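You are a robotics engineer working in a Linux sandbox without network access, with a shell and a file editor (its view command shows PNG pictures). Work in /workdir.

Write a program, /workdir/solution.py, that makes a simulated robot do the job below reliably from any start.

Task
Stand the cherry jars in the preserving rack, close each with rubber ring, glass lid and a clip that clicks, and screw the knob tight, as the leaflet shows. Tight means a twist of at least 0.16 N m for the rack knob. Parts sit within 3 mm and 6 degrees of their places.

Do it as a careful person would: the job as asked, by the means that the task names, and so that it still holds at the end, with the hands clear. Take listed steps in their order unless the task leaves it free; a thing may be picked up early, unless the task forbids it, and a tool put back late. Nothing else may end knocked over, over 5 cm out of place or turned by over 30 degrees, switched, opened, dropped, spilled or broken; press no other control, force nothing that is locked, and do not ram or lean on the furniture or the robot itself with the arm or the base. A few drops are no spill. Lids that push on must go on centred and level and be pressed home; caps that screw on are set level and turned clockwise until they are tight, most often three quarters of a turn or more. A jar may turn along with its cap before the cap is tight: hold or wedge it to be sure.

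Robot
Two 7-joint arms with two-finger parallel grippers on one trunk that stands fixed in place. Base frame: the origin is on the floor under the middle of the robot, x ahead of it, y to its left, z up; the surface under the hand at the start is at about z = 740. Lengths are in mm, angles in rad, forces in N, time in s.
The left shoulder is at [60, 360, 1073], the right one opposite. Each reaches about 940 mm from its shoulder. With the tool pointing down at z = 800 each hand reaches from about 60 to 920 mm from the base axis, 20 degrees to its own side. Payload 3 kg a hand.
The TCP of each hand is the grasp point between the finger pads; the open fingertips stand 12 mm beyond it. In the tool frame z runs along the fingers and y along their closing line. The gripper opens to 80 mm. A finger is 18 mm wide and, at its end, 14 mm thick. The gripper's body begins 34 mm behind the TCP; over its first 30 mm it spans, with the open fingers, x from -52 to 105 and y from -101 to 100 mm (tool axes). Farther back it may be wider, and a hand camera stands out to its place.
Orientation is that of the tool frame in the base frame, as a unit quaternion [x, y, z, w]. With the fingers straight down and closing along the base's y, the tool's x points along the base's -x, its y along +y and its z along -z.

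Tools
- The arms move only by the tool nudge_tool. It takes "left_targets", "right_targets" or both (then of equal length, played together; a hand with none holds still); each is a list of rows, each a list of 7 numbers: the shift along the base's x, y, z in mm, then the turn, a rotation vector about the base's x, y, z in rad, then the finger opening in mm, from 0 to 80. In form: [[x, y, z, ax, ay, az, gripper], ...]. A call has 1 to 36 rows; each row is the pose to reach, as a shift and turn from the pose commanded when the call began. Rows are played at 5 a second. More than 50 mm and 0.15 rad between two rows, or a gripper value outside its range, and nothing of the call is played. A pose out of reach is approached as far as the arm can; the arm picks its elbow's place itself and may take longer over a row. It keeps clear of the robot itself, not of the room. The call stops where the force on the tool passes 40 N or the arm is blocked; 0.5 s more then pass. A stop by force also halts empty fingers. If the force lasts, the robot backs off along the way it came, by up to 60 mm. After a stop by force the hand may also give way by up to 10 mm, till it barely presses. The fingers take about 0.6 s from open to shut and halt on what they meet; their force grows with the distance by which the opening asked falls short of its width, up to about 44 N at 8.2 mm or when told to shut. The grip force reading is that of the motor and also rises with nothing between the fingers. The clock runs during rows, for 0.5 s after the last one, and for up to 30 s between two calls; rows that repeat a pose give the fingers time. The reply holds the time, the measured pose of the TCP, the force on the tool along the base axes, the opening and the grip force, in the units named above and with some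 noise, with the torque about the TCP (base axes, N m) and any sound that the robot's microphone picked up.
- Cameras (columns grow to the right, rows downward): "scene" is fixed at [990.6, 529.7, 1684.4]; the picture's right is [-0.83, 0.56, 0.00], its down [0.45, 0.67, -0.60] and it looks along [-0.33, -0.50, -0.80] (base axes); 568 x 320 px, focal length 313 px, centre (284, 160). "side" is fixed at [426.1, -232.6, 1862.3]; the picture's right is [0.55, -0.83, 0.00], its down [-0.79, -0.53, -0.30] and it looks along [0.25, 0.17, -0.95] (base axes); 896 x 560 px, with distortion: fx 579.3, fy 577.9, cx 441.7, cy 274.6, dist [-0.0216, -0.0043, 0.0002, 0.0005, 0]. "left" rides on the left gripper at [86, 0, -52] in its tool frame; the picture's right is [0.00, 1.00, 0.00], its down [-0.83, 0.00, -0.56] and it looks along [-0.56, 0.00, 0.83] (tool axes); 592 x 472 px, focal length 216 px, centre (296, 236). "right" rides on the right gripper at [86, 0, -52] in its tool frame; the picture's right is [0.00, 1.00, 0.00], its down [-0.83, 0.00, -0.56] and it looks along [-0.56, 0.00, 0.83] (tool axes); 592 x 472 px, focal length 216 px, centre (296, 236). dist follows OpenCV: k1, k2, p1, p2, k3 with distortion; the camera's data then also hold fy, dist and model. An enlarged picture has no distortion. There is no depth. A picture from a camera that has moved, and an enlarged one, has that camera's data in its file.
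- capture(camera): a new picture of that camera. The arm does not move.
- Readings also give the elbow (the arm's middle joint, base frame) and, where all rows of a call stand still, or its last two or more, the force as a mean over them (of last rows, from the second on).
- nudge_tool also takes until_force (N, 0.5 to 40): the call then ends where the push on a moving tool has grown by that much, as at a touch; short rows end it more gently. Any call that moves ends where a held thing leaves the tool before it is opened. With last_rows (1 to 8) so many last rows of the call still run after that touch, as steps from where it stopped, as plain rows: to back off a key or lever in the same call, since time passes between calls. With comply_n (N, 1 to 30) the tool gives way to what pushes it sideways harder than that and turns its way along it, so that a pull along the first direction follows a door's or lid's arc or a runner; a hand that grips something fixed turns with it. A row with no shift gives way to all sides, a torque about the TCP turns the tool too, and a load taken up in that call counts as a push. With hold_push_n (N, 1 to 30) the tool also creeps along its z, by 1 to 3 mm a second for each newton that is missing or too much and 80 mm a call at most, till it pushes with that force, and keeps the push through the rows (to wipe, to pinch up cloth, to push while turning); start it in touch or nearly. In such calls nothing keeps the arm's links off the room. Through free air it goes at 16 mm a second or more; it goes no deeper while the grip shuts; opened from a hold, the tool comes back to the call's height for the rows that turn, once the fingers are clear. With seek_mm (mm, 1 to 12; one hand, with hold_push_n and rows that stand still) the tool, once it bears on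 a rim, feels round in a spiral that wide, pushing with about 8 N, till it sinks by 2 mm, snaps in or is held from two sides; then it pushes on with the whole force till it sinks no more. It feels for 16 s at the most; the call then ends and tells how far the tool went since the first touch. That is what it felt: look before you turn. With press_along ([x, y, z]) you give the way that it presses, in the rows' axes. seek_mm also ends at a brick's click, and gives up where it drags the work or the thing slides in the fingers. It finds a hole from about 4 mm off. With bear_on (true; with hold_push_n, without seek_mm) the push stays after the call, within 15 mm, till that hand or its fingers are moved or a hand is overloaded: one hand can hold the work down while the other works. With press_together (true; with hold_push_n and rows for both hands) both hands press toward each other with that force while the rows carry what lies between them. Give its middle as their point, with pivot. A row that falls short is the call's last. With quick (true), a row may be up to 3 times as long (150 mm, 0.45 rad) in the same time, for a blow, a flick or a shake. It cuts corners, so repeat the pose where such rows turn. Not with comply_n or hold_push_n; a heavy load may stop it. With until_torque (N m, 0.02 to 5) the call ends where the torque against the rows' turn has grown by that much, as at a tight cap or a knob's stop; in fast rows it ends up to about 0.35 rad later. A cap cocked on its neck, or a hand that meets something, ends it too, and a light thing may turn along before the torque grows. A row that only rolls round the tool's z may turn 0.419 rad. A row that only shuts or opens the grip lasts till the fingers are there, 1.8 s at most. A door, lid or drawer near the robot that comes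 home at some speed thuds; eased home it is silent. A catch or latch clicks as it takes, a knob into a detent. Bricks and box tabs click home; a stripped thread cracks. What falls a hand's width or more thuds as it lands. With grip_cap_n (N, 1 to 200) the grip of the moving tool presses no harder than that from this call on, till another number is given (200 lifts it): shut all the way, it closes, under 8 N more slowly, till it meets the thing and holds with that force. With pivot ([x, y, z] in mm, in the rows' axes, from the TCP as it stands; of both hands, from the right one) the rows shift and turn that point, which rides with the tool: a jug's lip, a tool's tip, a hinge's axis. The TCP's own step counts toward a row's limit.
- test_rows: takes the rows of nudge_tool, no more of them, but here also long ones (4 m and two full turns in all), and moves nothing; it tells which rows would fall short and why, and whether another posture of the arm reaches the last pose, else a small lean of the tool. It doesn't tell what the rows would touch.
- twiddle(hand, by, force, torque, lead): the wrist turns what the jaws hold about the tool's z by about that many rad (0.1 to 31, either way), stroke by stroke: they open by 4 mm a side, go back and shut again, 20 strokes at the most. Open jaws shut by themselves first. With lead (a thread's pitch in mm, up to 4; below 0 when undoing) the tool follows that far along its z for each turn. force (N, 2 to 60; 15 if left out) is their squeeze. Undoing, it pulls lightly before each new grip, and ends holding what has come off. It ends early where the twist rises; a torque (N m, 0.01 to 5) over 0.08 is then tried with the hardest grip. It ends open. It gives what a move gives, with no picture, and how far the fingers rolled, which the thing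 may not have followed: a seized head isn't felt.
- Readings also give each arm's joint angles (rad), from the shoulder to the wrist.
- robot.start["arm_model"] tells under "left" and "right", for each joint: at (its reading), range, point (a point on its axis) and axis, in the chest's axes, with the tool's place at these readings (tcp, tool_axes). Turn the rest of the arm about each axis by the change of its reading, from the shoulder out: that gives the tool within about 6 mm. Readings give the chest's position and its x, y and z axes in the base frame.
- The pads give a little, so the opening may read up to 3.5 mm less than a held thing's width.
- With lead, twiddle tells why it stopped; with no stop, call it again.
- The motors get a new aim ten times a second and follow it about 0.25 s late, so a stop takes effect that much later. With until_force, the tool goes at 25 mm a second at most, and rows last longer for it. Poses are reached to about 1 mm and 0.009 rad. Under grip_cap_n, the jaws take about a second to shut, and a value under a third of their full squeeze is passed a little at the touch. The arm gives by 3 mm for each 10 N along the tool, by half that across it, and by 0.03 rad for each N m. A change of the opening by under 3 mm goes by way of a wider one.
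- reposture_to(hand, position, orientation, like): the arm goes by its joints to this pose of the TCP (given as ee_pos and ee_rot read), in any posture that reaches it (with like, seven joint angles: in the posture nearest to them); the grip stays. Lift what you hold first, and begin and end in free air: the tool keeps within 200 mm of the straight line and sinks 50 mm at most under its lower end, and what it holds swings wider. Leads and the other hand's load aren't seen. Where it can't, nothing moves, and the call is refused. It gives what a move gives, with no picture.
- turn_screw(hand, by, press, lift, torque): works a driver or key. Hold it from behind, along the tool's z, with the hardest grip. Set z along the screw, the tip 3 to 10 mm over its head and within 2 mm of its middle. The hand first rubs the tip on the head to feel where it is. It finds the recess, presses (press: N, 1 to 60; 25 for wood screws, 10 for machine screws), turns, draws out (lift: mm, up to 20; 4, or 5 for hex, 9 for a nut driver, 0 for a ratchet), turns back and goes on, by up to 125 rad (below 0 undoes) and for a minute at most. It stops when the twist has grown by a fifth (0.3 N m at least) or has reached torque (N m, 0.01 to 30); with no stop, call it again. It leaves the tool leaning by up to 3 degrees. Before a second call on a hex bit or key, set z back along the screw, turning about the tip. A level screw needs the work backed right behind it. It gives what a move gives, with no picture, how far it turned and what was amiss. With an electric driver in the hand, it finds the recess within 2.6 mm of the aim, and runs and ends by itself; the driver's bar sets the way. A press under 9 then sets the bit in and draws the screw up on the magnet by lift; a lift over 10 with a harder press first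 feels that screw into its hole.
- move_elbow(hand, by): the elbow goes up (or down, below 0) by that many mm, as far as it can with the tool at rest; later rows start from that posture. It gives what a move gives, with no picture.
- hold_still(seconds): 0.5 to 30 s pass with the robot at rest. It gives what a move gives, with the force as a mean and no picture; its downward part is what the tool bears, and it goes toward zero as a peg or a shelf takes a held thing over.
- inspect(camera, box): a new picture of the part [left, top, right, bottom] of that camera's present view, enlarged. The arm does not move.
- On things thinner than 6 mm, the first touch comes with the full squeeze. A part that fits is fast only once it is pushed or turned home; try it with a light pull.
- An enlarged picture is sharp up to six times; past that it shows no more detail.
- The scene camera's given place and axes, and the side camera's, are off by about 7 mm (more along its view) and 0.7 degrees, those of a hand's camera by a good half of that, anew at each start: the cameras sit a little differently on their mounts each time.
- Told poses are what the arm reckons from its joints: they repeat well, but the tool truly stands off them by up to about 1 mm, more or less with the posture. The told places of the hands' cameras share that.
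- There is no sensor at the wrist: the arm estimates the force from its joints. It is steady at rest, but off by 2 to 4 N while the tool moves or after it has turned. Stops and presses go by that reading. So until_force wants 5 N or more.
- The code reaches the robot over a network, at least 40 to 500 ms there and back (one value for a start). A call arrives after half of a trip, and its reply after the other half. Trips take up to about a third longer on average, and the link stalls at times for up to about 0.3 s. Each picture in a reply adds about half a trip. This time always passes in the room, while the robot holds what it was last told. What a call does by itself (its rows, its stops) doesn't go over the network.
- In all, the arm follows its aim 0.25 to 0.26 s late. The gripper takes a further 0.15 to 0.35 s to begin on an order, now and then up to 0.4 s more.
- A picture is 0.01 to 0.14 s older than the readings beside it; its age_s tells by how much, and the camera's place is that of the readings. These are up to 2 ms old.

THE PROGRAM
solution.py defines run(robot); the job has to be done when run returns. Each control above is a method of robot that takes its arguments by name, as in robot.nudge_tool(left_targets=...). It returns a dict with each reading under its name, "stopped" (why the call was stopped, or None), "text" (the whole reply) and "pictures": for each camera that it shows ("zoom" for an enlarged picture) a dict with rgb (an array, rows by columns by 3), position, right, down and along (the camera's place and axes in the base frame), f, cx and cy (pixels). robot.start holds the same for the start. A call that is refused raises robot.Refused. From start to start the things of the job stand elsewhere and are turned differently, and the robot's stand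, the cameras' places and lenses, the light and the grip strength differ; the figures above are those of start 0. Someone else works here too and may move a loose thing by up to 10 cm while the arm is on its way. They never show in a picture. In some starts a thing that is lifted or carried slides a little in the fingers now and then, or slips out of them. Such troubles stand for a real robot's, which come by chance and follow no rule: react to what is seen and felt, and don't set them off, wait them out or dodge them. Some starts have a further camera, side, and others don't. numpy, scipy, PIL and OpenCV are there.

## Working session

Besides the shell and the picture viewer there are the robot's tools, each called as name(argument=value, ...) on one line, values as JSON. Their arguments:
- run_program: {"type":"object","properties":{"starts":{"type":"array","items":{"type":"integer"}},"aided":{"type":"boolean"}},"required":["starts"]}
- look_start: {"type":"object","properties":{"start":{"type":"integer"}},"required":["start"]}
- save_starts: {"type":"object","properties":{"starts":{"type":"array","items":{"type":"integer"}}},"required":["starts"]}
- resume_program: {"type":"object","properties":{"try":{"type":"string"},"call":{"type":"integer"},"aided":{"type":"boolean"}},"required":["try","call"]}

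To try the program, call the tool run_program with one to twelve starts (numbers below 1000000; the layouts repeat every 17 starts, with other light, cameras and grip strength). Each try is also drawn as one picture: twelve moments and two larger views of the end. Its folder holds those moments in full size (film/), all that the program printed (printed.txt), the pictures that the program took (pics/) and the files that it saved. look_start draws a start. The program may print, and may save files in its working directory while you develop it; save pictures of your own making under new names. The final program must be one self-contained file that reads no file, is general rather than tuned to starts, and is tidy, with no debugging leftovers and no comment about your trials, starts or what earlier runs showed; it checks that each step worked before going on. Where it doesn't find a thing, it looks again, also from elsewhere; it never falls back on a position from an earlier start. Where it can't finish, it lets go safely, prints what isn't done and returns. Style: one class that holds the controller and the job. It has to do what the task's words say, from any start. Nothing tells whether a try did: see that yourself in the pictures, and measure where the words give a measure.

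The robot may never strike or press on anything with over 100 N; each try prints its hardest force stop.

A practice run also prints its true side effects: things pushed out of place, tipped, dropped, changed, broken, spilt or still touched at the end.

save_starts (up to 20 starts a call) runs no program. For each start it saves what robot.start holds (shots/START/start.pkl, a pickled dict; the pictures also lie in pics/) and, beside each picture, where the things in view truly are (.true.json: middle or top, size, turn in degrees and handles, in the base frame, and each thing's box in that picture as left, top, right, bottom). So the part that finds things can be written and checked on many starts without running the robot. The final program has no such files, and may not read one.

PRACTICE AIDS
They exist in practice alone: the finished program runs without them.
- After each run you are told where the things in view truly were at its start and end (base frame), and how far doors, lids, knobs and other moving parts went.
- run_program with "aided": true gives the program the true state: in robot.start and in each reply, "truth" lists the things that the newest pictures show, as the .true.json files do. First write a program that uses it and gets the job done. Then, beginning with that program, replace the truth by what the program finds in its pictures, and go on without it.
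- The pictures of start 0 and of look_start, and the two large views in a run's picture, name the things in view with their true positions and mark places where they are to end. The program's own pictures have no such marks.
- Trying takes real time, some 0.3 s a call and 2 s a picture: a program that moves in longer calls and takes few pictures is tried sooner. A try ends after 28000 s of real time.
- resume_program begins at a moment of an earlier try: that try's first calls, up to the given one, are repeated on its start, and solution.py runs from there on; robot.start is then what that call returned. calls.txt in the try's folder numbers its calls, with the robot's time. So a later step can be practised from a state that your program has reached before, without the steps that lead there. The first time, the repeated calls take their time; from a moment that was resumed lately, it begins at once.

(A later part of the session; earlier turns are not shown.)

```bash
cd /workdir/runs; show(){ awk -v a=$2 -v b=$3 '{ if ($2=="nudge"||$2=="twidd") n=$1; if (n>=a && n<=b) print }' 012_start$1/log.txt | grep -v "fit survey" | cut -c1-${4:-165}; }; show 40 302 306; show 40 318 331 260;  show 40 343 349 | grep -v nudge; echo; grep -E "^   clip|^pick .* clip|^SETBACK|^put_on clip|^set_down" 012_start40/log.txt | sed -n '5,44p' | cut -c1-150; echo 43; show 43 98 106; show 43 120 125; echo 39; show 39 145 149;  grep -B6 -A2 -E "40 N|passed" 012_start39/log.txt | cut -c1-230 | head -20
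```

```text
    303 nudge 678.4 r [647.9, -151.2, 927.4] F [-0.4, -1.6, -1.0] w 34.6 0.0  stops so far: 1, the hardest at 40 N
    304 nudge 682.3 r [384.9, -688.0, 927.3] F [-1.5, -0.8, 1.2] w 27.5 0.1  stops so far: 1, the hardest at 40 N
    305 nudge 688.0 r [384.8, -688.0, 806.9] F [0.6, -1.4, -1.4] w 27.5 0.1  stops so far: 1, the hardest at 40 N
  fit pick clip_outline [306] q0.15 [ 384.3 -687.7  740. ] y86.5 t0.0 d [ 0.17  0.34 -0.  ] [ 0.   -0.   -0.88]
SETBACK 306 the clip is not where it was seen
free_hand
    319 nudge 709.3 l [523.2, -4.2, 1150.1] F [-3.1, -2.2, 3.4] w 64.0 0.1  stops so far: 1, the hardest at 40 N
  table [ 730. -100.  740.] y-0.0 t0.0 leaflet [ 846. -174.  740.] y4.0 t0.0 rack [ 693.1 -103.2  740. ] y0.1 t0.0
   jar
   ring
   lid
   clip [452.5  22.7 740. ] y81.8 t0.0 [443.  106.5 740. ] y115.2 t0.0 [551.  238.4 740. ] y145.4 t0.0 [ 387.4 -701.1  740. ] y90.7 t0.0
   knob [ 659.4 -297.5  740. ] y-0.0 t0.0
pick right clip [443.  106.5 740. ] y115.2 t0.0 [443.  106.5 784.5] y25.2 t0.0
    321 nudge 726.5 l [449.7, 559.8, 1150.6] F [-3.2, -4.5, 3.2] w 64.0 0.1  stops so far: 1, the hardest at 40 N
    322 nudge 730.6 r [442.6, 107.2, 927.6] F [2.7, 0.1, -0.4] w 27.5 0.0  stops so far: 1, the hardest at 40 N
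    323 nudge 736.3 r [443.3, 106.4, 807.7] F [-1.2, 1.0, 0.8] w 27.5 0.1  stops so far: 1, the hardest at 40 N
  fit pick clip_outline [324] q0.59 [443.4 106.6 739.9] y115.0 t0.0 d [-0.04 -0.43 -0.09] [ 0.   -0.   -0.19]
  colour clip 0.28
take clip [443.4 106.6 740. ] y115.0 t0.0 [443.4 106.6 784.5] y25.0 t0.0
    325 nudge 738.1 r [443.4, 106.4, 807.9] F [-1.1, -0.1, 0.6] w 27.5 0.0  stops so far: 1, the hardest at 40 N
    326 nudge 739.2 r [443.6, 106.4, 798.6] F [-1.8, 0.5, -2.1] w 27.5 0.1  stops so far: 1, the hardest at 40 N
    327 nudge 741.0 r [443.9, 106.6, 784.9] F [1.6, 0.1, 1.9] w 27.5 0.0  stops so far: 1, the hardest at 40 N
    328 nudge 742.5 r [443.9, 106.6, 784.9] F [1.6, -0.2, 1.4] w 14.9 31.6  stops so far: 1, the hardest at 40 N
put_on clip 3
    329 nudge 745.1 r [443.5, 106.4, 959.8] F [1.3, -0.5, 2.6] w 0.0 25.6 stopped in row 7 (right hand): the held thing left the tool; the commanded pose is now the measured one heard: thud stops so far: 1, the hardest at 40 N
SETBACK 329 the hand was stopped: stopped in row 7 (right hand): the held thing left the tool; the commanded pose is now the measured one
free_hand
    330 nudge 746.3 r [443.5, 106.4, 959.7] F [1.4, -0.7, 2.9] w 0.0 24.7  stops so far: 1, the hardest at 40 N
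    331 nudge 747.8 r [443.6, 106.4, 959.7] F [1.0, -0.5, 3.2] w 30.0 0.0  stops so far: 1, the hardest at 40 N
survey 3
  table [ 730. -100.  740.] y-0.0 t0.0 leaflet [ 840. -162.  740.] y4.0 t0.0 rack [ 693.  -103.9  740. ] y-0.3 t0.0
   jar
   ring
   lid
   clip [ 998.6 -369.8  740. ] y2.7 t0.0 [ 953.5 -372.   740. ] y2.9 t0.0 [ 901.2 -374.7  740. ] y3.0 t0.0 [442.6 105.  740. ] y115.7 t0.0
   knob [ 659.3 -297.6  740. ] y-0.0 t0.0
pick right clip [442.6 105.  740. ] y115.7 t0.0 [442.6 105.  784.5] y25.7 t0.0
  fit pick clip_outline [348] q0.59 [443.1 105.1 739.9] y115.1 t0.0 d [-0.14 -0.51 -0.09] [ 0.   -0.   -0.62]
  colour clip 0.31
take clip [443.1 105.1 740. ] y115.1 t0.0 [443.1 105.1 784.5] y25.1 t0.0

pick right clip [ 384.6 -687.8  740. ] y87.4 t0.0 [ 384.6 -687.8  784.5] y-2.6 t0.0
SETBACK 306 the clip is not where it was seen
   clip [452.5  22.7 740. ] y81.8 t0.0 [443.  106.5 740. ] y115.2 t0.0 [551.  238.4 740. ] y145.4 t0.0 [ 387.4 -701.1  740. ] y90.7 t0.0
pick right clip [443.  106.5 740. ] y115.2 t0.0 [443.  106.5 784.5] y25.2 t0.0
put_on clip 3
SETBACK 329 the hand was stopped: stopped in row 7 (right hand): the held thing left the tool; the commanded pose is now the measured one
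   clip [ 998.6 -369.8  740. ] y2.7 t0.0 [ 953.5 -372.   740. ] y2.9 t0.0 [ 901.2 -374.7  740. ] y3.0 t0.0 [442.6 105.  740. ] y115.7 t0.0
pick right clip [442.6 105.  740. ] y115.7 t0.0 [442.6 105.  784.5] y25.7 t0.0
put_on clip 0
SETBACK 361 no clip is where a hand can take it
   clip [452.1  22.  740. ] y80.3 t0.0 [551.7 237.6 740. ] y145.9 t0.0 [ 384.3 -691.1  740. ] y90.3 t0.0
pick right clip [551.7 237.6 740. ] y145.9 t0.0 [551.7 237.6 784.5] y55.9 t0.0
put_on clip 3
pick right clip [452.1  22.  740. ] y80.3 t0.0 [452.1  22.  784.5] y-9.7 t0.0
put_on clip 2
pick right clip [ 384.3 -691.1  740. ] y90.3 t0.0 [ 384.3 -691.1  784.5] y0.3 t0.0
SETBACK 413 the clip is not where it was seen
   clip [627.9 253.9 740. ] y101.9 t0.0
pick left clip [627.9 253.9 740. ] y101.9 t0.0 [627.9 253.9 784.5] y11.9 t0.0
put_on clip 1
SETBACK 495 the clip does not go onto its seat
set_down [600.6  41.1 790.7] y-29.9 t0.1
   clip [ 901.  -375.3  740. ] y2.5 t0.0
SETBACK 518 no clip is where a hand can take it
   clip [599.6  40.6 740. ] y59.1 t0.0
pick left clip [599.6  40.6 740. ] y59.1 t0.0 [599.6  40.6 784.5] y-30.9 t0.0
put_on clip 1
SETBACK 604 the clip does not go onto its seat
set_down [601.   40.7 784.9] y-49.7 t0.1
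   clip [ 899.3 -374.5  740. ] y4.3 t0.0
SETBACK 627 no clip is where a hand can take it
   clip [598.3  39.4 740. ] y39.7 t0.0
pick left clip [598.3  39.4 740. ] y39.7 t0.0 [598.3  39.4 784.5] y-50.3 t0.0
put_on clip 1
SETBACK 718 the clip does not go onto its seat
set_down [640.9  60.9 784.7] y-50.3 t0.6
   clip [637.4  58.7 740. ] y39.0 t0.0
pick left clip [637.4  58.7 740. ] y39.0 t0.0 [637.4  58.7 784.5] y-51.0 t0.0
put_on clip 1
SETBACK 814 the clip does not go onto its seat
43
    99 nudge 239.9 l [635.1, -45.6, 927.2] F [-2.1, -2.5, 0.2] w 69.7 0.0 
    100 nudge 242.4 l [868.6, 134.6, 929.1] F [-0.4, -1.3, -1.0] w 69.7 0.1 
    101 nudge 246.6 l [868.3, 134.3, 848.7] F [0.4, 1.3, 1.1] w 69.7 0.1 
  fit pick jar_outline [102] q0.52 [871.1 133.5 739.7] y-0.0 t0.0 d [ 0.52 -0.26 -0.33] [ 0.  0. -0.]
  colour jar 0.27
take jar [871.1 133.5 740. ] y-0.0 t0.0 [869.2 134.2 796.1] y-20.0 t19.5
    103 nudge 249.2 l [869.1, 133.8, 848.7] F [-0.8, 1.6, 1.1] w 69.7 0.0 
    104 nudge 250.3 l [869.4, 133.8, 838.8] F [-0.5, 1.0, -0.8] w 69.7 0.0 
    105 nudge 253.4 l [869.3, 134.2, 796.1] F [2.7, -1.3, 0.9] w 69.7 0.1 
    106 nudge 255.8 l [869.2, 134.2, 795.9] F [2.4, -1.4, 1.6] w 51.0 22.0 stopped in row 1 (left hand): the held thing left the tool; the commanded pose is now the 
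SETBACK 106 the fingers did not close on the jar
free_hand
    120 nudge 278.3 r [486.5, -9.3, 1150.3] F [-1.1, -0.5, -0.2] w 61.9 0.1 
  table [784. -94. 740.] y-0.0 t0.0 leaflet [ 912. -180.  740.] y6.0 t0.0 rack [682.3 -89.3 740. ] y-0.9 t0.0
   jar [869.4 133.2 740. ] y0.0 t0.0
   ring [ 574.4 -424.4  756. ] y7.0 t0.0 [ 579.3 -498.7  756. ] y-13.0 t0.0 [ 569.5 -349.9  756. ] y-103.0 t0.0 [ 564.4 -275.2  756. ] y-5.0 t0.0
   lid [ 730.8 -293.1  740. ] y-0.0 t0.0 [ 737.9 -390.3  740. ] y0.0 t0.0 [ 817.9 -566.5  740. ] y0.0 t0.0 [ 834.1 -403.2  740. ] y-0.0 t0.0
   clip [516.2 134.1 740. ] y65.0 t0.0 [486.1 398.4 740. ] y135.1 t0.0 [681.2  65.  740. ] y17.0 t0.0 [521.  300.4 740. ] y1.5 t0.0
   knob [ 852.2 -255.5  740. ] y-0.0 t0.0
fetch jar
pick left jar [869.4 133.2 740. ] y0.0 t0.0 [867.4 133.2 796.1] y-0.0 t19.5
    122 nudge 304.2 r [450.0, -560.7, 1149.9] F [0.2, -0.4, 0.0] w 61.9 0.0 
    123 nudge 308.9 l [867.5, 133.7, 930.1] F [0.6, -0.4, 0.8] w 70.3 0.0 
    124 nudge 313.8 l [867.8, 132.9, 848.0] F [-1.3, -0.6, 1.2] w 70.3 0.0 
  fit pick jar_outline [125] q0.52 [871.  133.1 739.9] y0.0 t0.0 d [ 1.63 -0.1  -0.14] [-0.  0. -0.]
  colour jar 0.23
SETBACK 125 the jar is not where it was seen
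free_hand
39
    146 nudge 318.9 l [368.3, -320.9, 927.2] F [0.3, 0.0, -0.1] w 70.2 0.1 
    147 nudge 320.7 l [380.7, -172.7, 927.4] F [-1.2, -0.9, -1.4] w 70.2 0.0 
    148 nudge 327.1 l [380.6, -171.8, 785.3] F [0.4, -0.7, 1.0] w 70.2 0.1 
  fit pick ring_outline [149] q0.78 [ 379.9 -171.9  755.6] y39.0 t0.0 d [-0.33  0.91 -0.43] [-0. -0.  0.]
  colour ring 0.09
SETBACK 149 the ring is not where it was seen
free_hand
    234 nudge 531.2 r [632.7, -136.1, 769.8] F [1.9, 0.2, 0.0] w 69.8 0.0 
  fit pick ring_outline [235] q0.83 [ 629.8 -135.6  739.9] y43.0 t0.0 d [-1.8   2.18 -0.12] [-0. -0.  0.]
  colour ring 0.99
take ring [ 629.8 -135.6  740. ] y46.0 t0.0 [ 629.8 -135.6  749.5] y-6.8 t0.0
    236 nudge 532.8 r [630.1, -134.9, 768.4] F [2.1, -0.7, 0.8] w 69.8 0.1 
    237 nudge 533.8 r [630.2, -136.0, 759.1] F [2.4, -0.1, 1.2] w 69.8 0.1 
    238 nudge 535.1 r [630.2, -135.7, 752.4] F [0.7, 0.1, -0.7] w 69.8 0.1 stopped in row 4 (right hand): the force on the tool passed its limit at 40 N (the readings are from after the stop); the commanded pose is now the measure
    239 nudge 536.1 r [630.2, -135.7, 752.6] F [0.6, 0.3, -1.2] w 69.8 0.0  stops so far: 1, the hardest at 40 N
    240 nudge 538.0 r [630.2, -135.7, 752.7] F [0.8, 0.6, -1.3] w 54.8 12.7  stops so far: 1, the hardest at 40 N
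put_on ring 3
    241 nudge 540.0 r [630.0, -135.5, 928.4] F [-1.5, 0.8, -1.7] w 54.8 13.2  stops so far: 1, the hardest at 40 N
    242 nudge 543.6 r [576.2, -35.3, 927.7] F [-2.3, 2.1, 1.4] w 54.8 13.1  stops so far: 1, the hardest at 40 N
    243 nudge 546.0 r [575.8, -35.4, 887.6] F [0.8, 1.3, 0.6] w 54.8 13.5  stops so far: 1, the hardest at 40 N
measure_load
  fit measure_load ring_outline [244] q0.57 [575.7 -36.  876.7] y150.0 t0.8 d [0.11 0.07 1.89] [-0.64  0.31 -0.02]
find_seat ring 3
  fit find_seat jar_outline [245] q0.58 [574.6 -36.7 744. ] y7.0 t0.0 d [-1.22 -0.63 -0.01] [ 0. -0. -0.]
    246 nudge 551.0 r [574.5, -35.9, 849.9] F [0.2, -1.1, 0.6] w 54.8 12.9  stops so far: 1, the hardest at 40 N
    247 nudge 552.1 r [575.1, -36.0, 840.7] F [-0.8, -0.6, -0.2] w 54.8 13.4  stops so far: 1, the hardest at 40 N
    248 nudge 554.3 r [575.8, -36.5, 828.0] F [1.2, 1.4, 0.2] w 54.8 13.9 stopped in row 8 (right hand): the force on the tool changed by as much as was asked; the commanded pose now lies on the row's line, as far along as the too
```

```bash
cd /workdir/dev; wc head.py job.py hooks.py; cat head.py
```

```text
  476  2891 21863 head.py
  595  3979 33493 job.py
   60   416  3862 hooks.py
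 1131  7286 59218 total
"""Stands four cherry jars in the preserving rack, closes them and screws the knob tight.

Lengths are in mm and angles in rad. A pose is a 4 x 4 matrix. A part's own frame has its origin
under the middle of its foot and z up; a clip's x runs along it, a ring's x toward its tab.
"""
import itertools
import math
from types import SimpleNamespace as Record

import cv2
import numpy as np
from numpy.linalg import inv, norm
from scipy.ndimage import gaussian_filter1d
from scipy.spatial.transform import Rotation

TABLE = 740.0
TABLE_HALF = np.array([359.0, 649.0])
RAILS = 16.0                      # height of the rails on which the rings lie
CLEAR = TABLE + 175               # nothing but the leaflet stands this high
SIDES = {'left': 1, 'right': -1}
STATIONS = ((540, 430), (680, 230), (520, 40))
STEPS = ('jar', 'ring', 'lid', 'clip', 'knob')
STACK = (0, 85, 85, 91, 108)      # height of what stands on a seat after each step
FULL = [4, 4, 4, 4]
FAINT = 0.03                      # contrast per pixel of an edge that counts half

# tips: height above the part's foot of the fingertips in the grip; match: how well its outline must fit a picture
# seated, home, rim: heights above the table of its foot in place, of its foot once it cannot miss that place,
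# and of the edge that it must pass on the way
PARTS = {
    'jar': Record(radius=28, height=81, tips=42.5, width=51, opening=70, force=30, match=0.36, seated=4, home=10, rim=17),
    'ring': Record(radius=28, height=3, tips=-2.5, width=54.5, opening=70, force=15, match=0.42, seated=76, home=81, rim=85),
    'lid': Record(radius=28, height=12, tips=1.5, width=55, opening=70, force=20, match=0.45, seated=79, home=82, rim=85),
    'clip': Record(radius=33, height=42, tips=32.5, width=13, opening=28, force=40, match=0.36, seated=64.5, home=76, rim=91),
    'knob': Record(radius=17, height=42, tips=19, width=32.5, opening=52, force=30, match=0.38, seated=134.5, home=148, rim=147),
    'rack': Record(radius=100, height=147, tips=112, width=9, opening=40, force=40, match=0.38),
}


# ---------------------------------------------------------------------------------------- poses

def pose(position=(0, 0, 0), turn=(0, 0, 0)):
    matrix = np.eye(4)
    matrix[:3, :3] = Rotation.from_rotvec(turn).as_matrix()
    matrix[:3, 3] = position
    return matrix


def upright(x, y, z, yaw=0.0):
    return pose((x, y, z), (0, 0, yaw))


def hand_pose(x, y, z, yaw=0.0, pitch=0.0):
    """The tool pointing down; a pitch below 0 leans it back toward its camera."""
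    return upright(x, y, z, yaw) @ pose(turn=(0, np.pi + pitch, 0))


def raised(matrix, by):
    return pose((0, 0, by)) @ matrix


def moved(matrix, points):
    return np.asarray(points, float) @ matrix[:3, :3].T + matrix[:3, 3]


def turn_of(matrix):
    return Rotation.from_matrix(matrix[:3, :3]).as_rotvec()


def yaw_of(matrix):
    return math.atan2(-matrix[0, 1], matrix[1, 1])


def tilt_of(matrix):
    return math.acos(min(1.0, abs(matrix[2, 2])))


def apart(a, b):
    return norm(a[:2, 3] - b[:2, 3])


def angle_between(a, b):
    return norm(turn_of(inv(a) @ b))


def wrapped(angle, period=2 * np.pi):
    return (angle + period / 2) % period - period / 2


def shoulder(hand):
    return np.array([60.0, 360 * SIDES[hand], 1073])


def bearing(hand, tool):
    x, y, _ = tool[:3, 3] - shoulder(hand)
    return math.atan2(y, x)


def twist(hand, tool):
    """The tool's yaw against the arm's direction, counted so that it never passes the wrist's stop."""
    middle = -0.8 * SIDES[hand]
    return middle + wrapped(yaw_of(tool) - bearing(hand, tool) - middle)


def swing(hand, a, b):
    """How far the tool turns about the vertical on its way from a to b."""
    return twist(hand, b) + bearing(hand, b) - twist(hand, a) - bearing(hand, a)


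def between(hand, a, b, share):
    """The tool's pose on its way from a to b."""
    first, last = (upright(*matrix[:3, 3], yaw_of(matrix)) for matrix in (a, b))
    lean = inv(first) @ a
    frame = upright(*(a[:3, 3] + share * (b[:3, 3] - a[:3, 3])), yaw_of(a) + share * swing(hand, a, b))
    return frame @ pose(turn=share * turn_of(inv(last) @ b @ inv(lean))) @ lean


def changed(place, change, pivot):
    """A pose after a shift and a turn in the axes of pivot, which is given in the pose's own frame."""
    return place @ pivot @ pose(change[:3], change[3:]) @ inv(pivot)


# ---------------------------------------------------------------------------------------- shapes

def box(x, y, z):
    return np.array(list(itertools.product(x, y, z)), float)


def circle(radius, z, corners=48):
    angle = (np.arange(corners) + 0.5) * 2 * np.pi / corners
    return np.stack([radius * np.cos(angle), radius * np.sin(angle), np.full(corners, z)], 1)


def band(inner, outer, z):
    """Points that fill a flat ring."""
    points = patch((-outer, outer), (-outer, outer), z)
    radius = norm(points[:, :2], axis=1)
    return points[(radius >= inner) & (radius <= outer)]


def patch(x, y, z, step=1.5):
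    """Points that fill a flat rectangle."""
    return box(np.arange(x[0], x[1] + 0.1, step), np.arange(y[0], y[1] + 0.1, step), [z])


def frame(half, z):
    """Points along the sides of a rectangle."""
    points = patch((-half[0], half[0]), (-half[1], half[1]), z, 6)
    return points[(np.abs(points[:, :2]) > half - 20).any(1)]


def hull_of(kind):
    part = PARTS[kind]
    if kind == 'clip':
        return box((-33, -11, 11, 33), (-6, 6), (0, part.height))
    if kind == 'knob':
        return np.vstack([circle(9, 0, 16), circle(part.radius, 20, 16), circle(part.radius, part.height, 16)])
    return np.vstack([circle(part.radius, 0, 16), circle(part.radius, part.height, 16)])


def finger_points(opening):
    depths = np.vstack([box((-9, 9), (0, 7, 15), (-5, 12)), box((-10, 10), (14, 28), [-22])])
    return np.vstack([(depths + [0, opening / 2, 0]) * [1, side, 1] for side in (-1, 1)])


SEATS = circle(65, 0, 4)
LEAFLET = np.vstack([box((-3, 208), (-216, 216), [0]), box([102], (-216, 216), [294])])
LEAFLET_SLOPE = 0.36
HAND_BODY = np.vstack([patch((-21, 21), (-101, 102), -34, 10.5), patch((-52, -28), (-16, 16), -48, 8), patch((33, 105), (-24, 24), -42, 12),
                       box((-30, 30), (-101, 101), [-90]), *[circle(55, z, 16) for z in (-110, -190, -260)]])
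FOREARM = box((0, 75, 150), (-85, 0, 85), [0])    # middles of balls that cover the wrist and the forearm's end


# An outline is a list of edge points with their directions, in the part's frame, as seen from an eye.

def line(a, b):
    a, b = np.array(a, float), np.array(b, float)
    count = max(1, round(norm(b - a)))
    share = (np.arange(count)[:, None] + 0.5) / count
    return np.hstack([a + share * (b - a), np.tile((b - a) / norm(b - a), (count, 1))])


def chain(corners):
    return np.vstack([line(a, b) for a, b in zip(corners, corners[1:])])


def loop(corners):
    return chain([*corners, corners[0]])


def arc(eye, radius, z, side=1):
    """The half of a circle that is near the eye (side 1) or far from it (side -1)."""
    edges = loop(circle(radius, z))
    return edges[side * edges[:, :2] @ eye[:2] >= 0.15 * radius * norm(eye[:2])]


def silhouette(eye, *rings):
    """The outline of the convex body around some points."""
    corners = np.vstack(rings)
    rays = corners - eye
    flat = Rotation.align_vectors([[0, 0, 1]], [rays.mean(0)])[0].apply(rays)
    return loop(corners[cv2.convexHull((flat[:, :2] / flat[:, 2:]).astype(np.float32), returnPoints=False)[:, 0]])


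def finger_outline(eye, view):
    edges = []
    for side in (-1, 1):
        y = lambda depth: side * (view.opening / 2 + depth)
        edges += [line((8.56, y(9.63), 8), (8.56, y(9.63), -3.8)), line((8.56, y(14.65), 7), (8.56, y(14.65), -3.8)),
                  line((7, y(3), 12), (7, y(12.6), 12)), line((-8.56, y(2.5), -4.84), (-8.56, y(8.1), -4.84))]
    return np.vstack(edges)


def jar_outline(eye, view):
    return np.vstack([silhouette(eye, circle(22.7, 3), circle(22.7, 64.8), circle(18, 69.8)),
                      silhouette(eye, circle(23, 0), circle(26, 3), circle(26, 66.7)),
                      silhouette(eye, circle(27.9, 66.7), circle(27.9, 72)),
                      silhouette(eye, circle(21.4, 72), circle(21.4, 77.8), circle(19.6, 80.9)),
                      arc(eye, 22.7, 64.8), loop(circle(18, 69.8)), loop(circle(18.4, 80.9))])


def ring_outline(eye, view):
    return np.vstack([silhouette(eye, circle(27.25, 0), circle(27.8, 0.55), circle(27.8, 2.4), circle(27.25, 2.95)),
                      arc(eye, 21.9, 2.95), arc(eye, 22, 0, -1)])


def lid_outline(eye, view):
    return silhouette(eye, circle(27.55, 0), circle(27.9, 0.35), circle(27.9, 10.8), circle(26.9, 11.75))


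def clip_outline(eye, view):
    half = [(7.75, 42.2), (7.75, 27.8), (12.9, 27.8), (30.45, 32.1), (30.45, 6.5), (33.2, 0)]
    shape = [(-x, z) for x, z in half[::-1]] + half
    return np.vstack([chain([(x, y, z) for x, z in shape]) for y in (-6.1, 6.1)]
                     + [line((x, -6.1, z), (x, 6.1, z)) for x, z in shape if z > 30])


def knob_outline(eye, view):
    return np.vstack([silhouette(eye, circle(9.9, 14, 8), circle(17.2, 19.1, 8), circle(17.2, 35.6, 8), circle(12.35, 41.6, 8)),
                      loop(circle(12.35, 41.6, 8)), arc(eye, 9, 0)])


def stud_outline(eye, view):
    return np.vstack([silhouette(eye, circle(8, 130), circle(8, 134.5)), loop(circle(3, 147)),
                      silhouette(eye, circle(4, 134.5), circle(4, 146), circle(3, 147))])


def collar_outline(eye, view):
    return np.vstack([silhouette(eye, circle(30.2, 4), circle(30.2, 16.8)), arc(eye, 28.8, 16.8), arc(eye, 26.5, 4, -1)])


def rack_outline(eye, view):
    return np.vstack([silhouette(eye, circle(100, 0), circle(100, 4))]
                     + [collar_outline(eye - seat, view) + [*seat, 0, 0, 0] for seat in SEATS])


OUTLINES = {'jar': jar_outline, 'ring': ring_outline, 'lid': lid_outline, 'clip': clip_outline, 'knob': knob_outline,
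            'rack': rack_outline, 'stud': stud_outline}


# A pattern is a colour, points that have it, points beside them that lack it, and the turns to try in degrees.

def clip_points(y):
    return [patch((-30, -9), y, 30), patch((9, 30), y, 30), patch((-6, 6), y, 42), patch((-30, -30), y, 14), patch((30, 30), y, 14)]


def leaflet_points(y):
    return [patch((LEAFLET_SLOPE * z - 3, LEAFLET_SLOPE * z + 3), y, z, 3) for z in (20, 80, 140, 200)]


PATTERNS = {
    'table': ('wood', [frame(TABLE_HALF - 3, 0)], [frame(TABLE_HALF + 23, 0)], [0]),
    'leaflet': ('grey', leaflet_points((-205, 205)) + [patch((3, 12), (-205, 205), 0, 3)],
                leaflet_points((-260, -220)) + leaflet_points((220, 260)) + [patch((-12, -3), (-205, 205), 0, 3)], range(-20, 21, 2)),
    'rack': ('grey', [band(70, 98, 4)], [band(103, 120, 4)], [0]),
    'jar': ('cherry', [band(0, 21, z) for z in (10, 35, 60)], [band(32, 42, z) for z in (10, 60)], [0]),
    'ring': ('rubber', [band(22.5, 27, 2)], [band(0, 18, 2), band(31, 36, 2)], [0]),
    'lid': ('green', [band(0, 26, 8)], [band(32, 40, 8)], [0]),
    'clip': ('grey', clip_points((-3, 3)), clip_points((-16, -12)) + clip_points((12, 16))
             + [patch((-46, -40), (-6, 6), 30), patch((40, 46), (-6, 6), 30)], range(0, 180, 10)),
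    'knob': ('brown', [band(0, 14, z) for z in (22, 38)], [band(23, 32, 30)], [0]),
}


# ---------------------------------------------------------------------------------------- pictures

def project(view, points, place=np.eye(4)):
    seen = moved(inv(view.camera) @ place, points)
    return view.centre + view.f * seen[..., :2] / np.maximum(seen[..., 2:], 1.0)


def sample(image, pixels):
    return cv2.remap(image, np.clip(pixels, -9e3, 9e3).astype(np.float32), None, cv2.INTER_LINEAR)


def hide(view, points, place):
    """Marks the part of the picture that a convex body covers as not to be used."""
    corners = np.clip(project(view, points, place), -9e3, 9e3).astype(np.int32)
    cv2.fillConvexPoly(view.clear, cv2.convexHull(corners), 0.0)


def hide_gripper(view):
    hide(view, box((-22, 22), (-101, 101), (-60, -33)), view.tool)
    for side in (-1, 1):
        y = lambda *depths: [side * (view.opening / 2 + depth) for depth in depths]
        hide(view, box((-9, 9), y(0, 15.3), (-6, 12.5)), view.tool)
        hide(view, np.vstack([box((-10, 10), y(7, 18), [-4]), box((-10, 10), y(12, 29), (-34, -20))]), view.tool)


def chroma(rgb):
    logs = np.log(rgb.astype(np.float32) + 8)
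    return logs[..., ::2] - logs[..., 1:2]


def develop(view, wood):
    """Adds what edges are found in, and how much each pixel looks like each material, given the table's colour."""
    r, g, b = cv2.split(view.rgb.astype(np.float32))
    light = (r + g + b) / 3
    channels = np.dstack([light, 2 * (r - math.exp(wood[0]) * g), 2 * (b - math.exp(wood[1]) * g)])
    view.contrast = channels / (cv2.GaussianBlur(light, (0, 0), 12) + 30)[..., None]
    red, blue = cv2.split(chroma(cv2.GaussianBlur(view.rgb, (0, 0), 0.6)) - wood)
    ramp = lambda value, none, full: np.clip((value - none) / (full - none), 0, 1).astype(np.float32)
    view.colours = {
        'wood': ramp(np.abs(red), 0.16, 0.06) * ramp(np.abs(blue), 0.22, 0.1),
        'green': ramp(red + blue, -0.1, -0.28),
        'grey': ramp(blue - red, 0.02, 0.32) * ramp(red + blue, -0.25, -0.15) * ramp(red, 0.06, 0),
        'cherry': ramp(red + 2 * blue, 0.25, 0.6) * ramp(red, 0.05, 0.2) * ramp(blue, -0.05, 0.08) * ramp(g, 85, 55),
        'rubber': ramp(red, 0.25, 0.7) * ramp(r, 45, 90),
        'brown': ramp(red - 0.5 * blue, 0.1, 0.4) * ramp(red - 3 * blue, -0.1, 0.1) * ramp(red, 1.1, 0.8),
    }


def search(views, kind, low, high, count, foot=0.0):
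    """The places (score, pose) in an area where the pictures best show a kind of thing."""
    colour, inside, outside, turns = PATTERNS[kind]
    inside, outside = np.vstack(inside), np.vstack(outside)
    points = np.vstack([inside, outside])
    weights = np.r_[np.full(len(inside), 1 / len(inside)), np.full(len(outside), -1 / len(outside))]
    size = norm(points[:, :2], axis=1).max()
    cell = 3.0 if size < 150 else 6.0
    rim = int(size / cell) + 2
    x, y = np.meshgrid(*[np.arange(a - rim * cell, b + rim * cell, cell) for a, b in zip(low, high)], indexing='ij')
    scores = np.zeros((len(turns), *x.shape))
    for z in np.unique(points[:, 2]):
        spots, total, trust = np.dstack([x, y, np.full_like(x, TABLE + foot + z)]), 0.0, 1e-6
        for view in views:
            pixels, rays = project(view, spots), spots - view.camera[:3, 3]
            weight = sample(view.clear, pixels) * (rays[..., 2] / norm(rays, axis=2)) ** 4
            total, trust = total + weight * sample(view.colours[colour], pixels), trust + weight
        layer, level = (total / trust).astype(np.float32), points[:, 2] == z
        for score, turn in zip(scores, turns):
            cells = np.round(moved(upright(0, 0, 0, math.radians(turn)), points[level])[:, :2] / cell).astype(int) + rim
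            kernel = np.zeros((2 * rim + 1,) * 2, np.float32)
            np.add.at(kernel, tuple(cells.T), weights[level])
            score += cv2.filter2D(layer, -1, kernel)
    x, y, score, best = (values[rim:-rim, rim:-rim] for values in (x, y, scores.max(0), scores.argmax(0)))
    found = []
    while len(found) < count and score.max() > 0.15:
        at = np.unravel_index(score.argmax(), score.shape)
        found.append((float(score[at]), upright(x[at], y[at], TABLE + foot, math.radians(turns[best[at]]))))
        score[np.hypot(x - x[at], y - y[at]) < max(45, 0.8 * size)] = 0
    return found


def edge_pixels(view, edges, place, pivot):
    """Where the edge points show, their normals there, and how a change of the pose shifts them."""
    pixels = project(view, edges[:, :3], place)
    along = project(view, edges[:, :3] + 0.1 * edges[:, 3:], place) - pixels
    normals = along[:, ::-1] * [-1, 1] / np.maximum(norm(along, axis=1, keepdims=True), 1e-9)
    slopes = [project(view, edges[:, :3], changed(place, step, pivot)) - pixels for step in np.eye(6) / 1000]
    return pixels, normals, 1000 * np.stack(slopes, -1)


def scan(views, outline, place, pivot, reach, count):
    """The changes of the pose within reach that lay the most edge points on edges, the grid's steps and their size in pixels."""
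    outlines = [outline(moved(inv(place), view.camera[:3, 3]), view) for view in views]
    outlines = [edges[::len(edges) // 300 + 1] for edges in outlines]
    sights = [edge_pixels(view, edges, place, pivot) for view, edges in zip(views, outlines)]
    speed = np.max([np.median(norm(slopes, axis=1), axis=0) for _, _, slopes in sights], 0)
    grain = 2.0
    while np.prod(2 * np.round(reach * speed / grain) + 1) > 12000:
        grain *= 1.2
    counts = np.round(reach * speed / grain).astype(int)
    steps = reach / np.maximum(counts, 1)
    cells = np.stack(np.meshgrid(*[np.arange(-n, n + 1) for n in counts]), -1).reshape(-1, 6)
    grid = cells * steps
    turns, score = Rotation.from_rotvec(grid[:, 3:]).as_matrix(), np.zeros(len(grid))
    for view, edges, (_, normals, _) in zip(views, outlines, sights):
        smooth = cv2.GaussianBlur(view.contrast, (0, 0), 1.3)
        gx, gy = (cv2.Sobel(smooth, -1, dx, 1 - dx, scale=1 / 8) for dx in (1, 0))
        sector = np.round(np.arctan2(normals[:, 1], normals[:, 0]) * 12 / np.pi).astype(int) % 12
        for k in np.unique(sector):
            c, s = math.cos(k * np.pi / 12), math.sin(k * np.pi / 12)
            strength = np.maximum(norm(c * gx + s * gy, axis=2) - 1.5 * norm(c * gy - s * gx, axis=2), 0)
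            strength = cv2.dilate(strength / (strength + FAINT) * view.clear, np.ones((2 * int(grain / 2) + 1,) * 2))
            points = moved(inv(pivot), edges[sector == k, :3]) @ turns.transpose(0, 2, 1) + grid[:, None, :3]
            score += sample(cv2.GaussianBlur(strength, (0, 0), grain / 3), project(view, points, place @ pivot)).sum(1)
    changes = []
    while len(changes) < count and score.max() >= 0:
        changes.append(grid[score.argmax()])
        score[np.abs(cells - cells[score.argmax()]).max(1) <= 3] = -1
    return changes, steps, grain


def nearest_edges(view, pixels, normals, width):
    """For each point, how far along its normal the likeliest edge lies, and how much that edge counts."""
    offsets = np.arange(-12, 12.1, 0.5)
    across = pixels[:, None] + offsets[:, None] * normals[:, None]
    profile = np.mean([sample(view.contrast, across + k * normals[:, None, ::-1] * [-1, 1]) for k in range(-2, 3)], 0)
    slope = 2 * norm(gaussian_filter1d(profile, 2.0, axis=1, order=1), axis=2)
    before, here, after = slope[:, :-2], slope[:, 1:-1], slope[:, 2:]
    merit = (here > before) * (here >= after) * here / (here + FAINT) / (1 + (offsets[1:-1] / width) ** 2)
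    best = np.arange(len(merit)), merit.argmax(1)
    bend = np.maximum(2 * here[best] - before[best] - after[best], 1e-6)
    gap = offsets[1:-1][best[1]] + 0.25 * np.clip((after[best] - before[best]) / bend, -1, 1)
    return gap, merit[best] / (1 + (gap / width) ** 2)


def refine(views, outline, place, pivot, spread, change):
    """Draws an outline onto the nearest edges. Returns how well it then matches (0 to 1) and the change of the pose."""
    prior = 20 / np.maximum(spread, 1e-6) ** 2
    for width in (6, 4, 3, 2, 2, 2, 2, 2):
        at = changed(place, change, pivot)
        matrix, pull, weights = np.diag(prior), -prior * change, []
        for view in views:
            pixels, normals, slopes = edge_pixels(view, outline(moved(inv(at), view.camera[:3, 3]), view), at, pivot)
            seen = sample(view.clear, pixels[None])[0] > 0.99
            gap, weight = nearest_edges(view, pixels, normals, width)
            rows = np.einsum('ni,nij->nj', normals, slopes)
            matrix += rows.T @ (rows * (weight * seen)[:, None])
            pull += rows.T @ (weight * seen * gap)
            weights.extend(weight[seen])
        change = change + np.linalg.solve(matrix, pull)
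    return float(sum(weights) / max(len(weights), 40)), change


def fit(views, outline, place, spread, pivot=np.eye(4), tries=5):
    """How well (0 to 1) and at which pose near place an outline matches the pictures.

    spread is how far the pose may be off along and about the axes of pivot.
    """
    spread = np.array(spread, float)
    changes, steps, grain = scan(views, outline, place, pivot, spread, tries)
    if grain > 5:
        changes = [change + scan(views, outline, changed(place, change, pivot), pivot, np.minimum(1.5 * steps, spread), 1)[0][0]
                   for change in changes]
    results = [refine(views, outline, place, pivot, spread, change) for change in changes + [np.zeros(6)] * (tries > 1)]
    match, change = max(results, key=lambda result: result[0] - 0.03 * norm(result[1] / (spread + 1e-6)))
    return match, changed(place, change, pivot)


def nearest(views, place, count):
    return sorted(views, key=lambda view: apart(view.camera, place))[:count]


def colour_share(view, kind, place):
    """How much of a part's own colour shows where it is thought to be."""
    colour, inside, _, _ = PATTERNS[kind]
    pixels = project(view, np.vstack(inside), place)[None]
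    seen = sample(view.clear, pixels)
    return float((sample(view.colours[colour], pixels) * seen).sum() / max(seen.sum(), 1))


def toward_tab(view, place):
    """A ring's pose, turned so that its x points to the tab."""
    spots = circle(32.5, 3, 180)
    red = sample(view.colours['rubber'], project(view, spots, place)[None])[0]
    x, y, _ = spots[gaussian_filter1d(red, 4, mode='wrap').argmax()]
    return place @ upright(0, 0, 0, math.atan2(y, x))


def camera_pose(picture):
    axes = np.array([picture['right'], picture['down'], picture['along']]).T
    return pose(picture['position'], Rotation.from_matrix(axes).as_rotvec())
```

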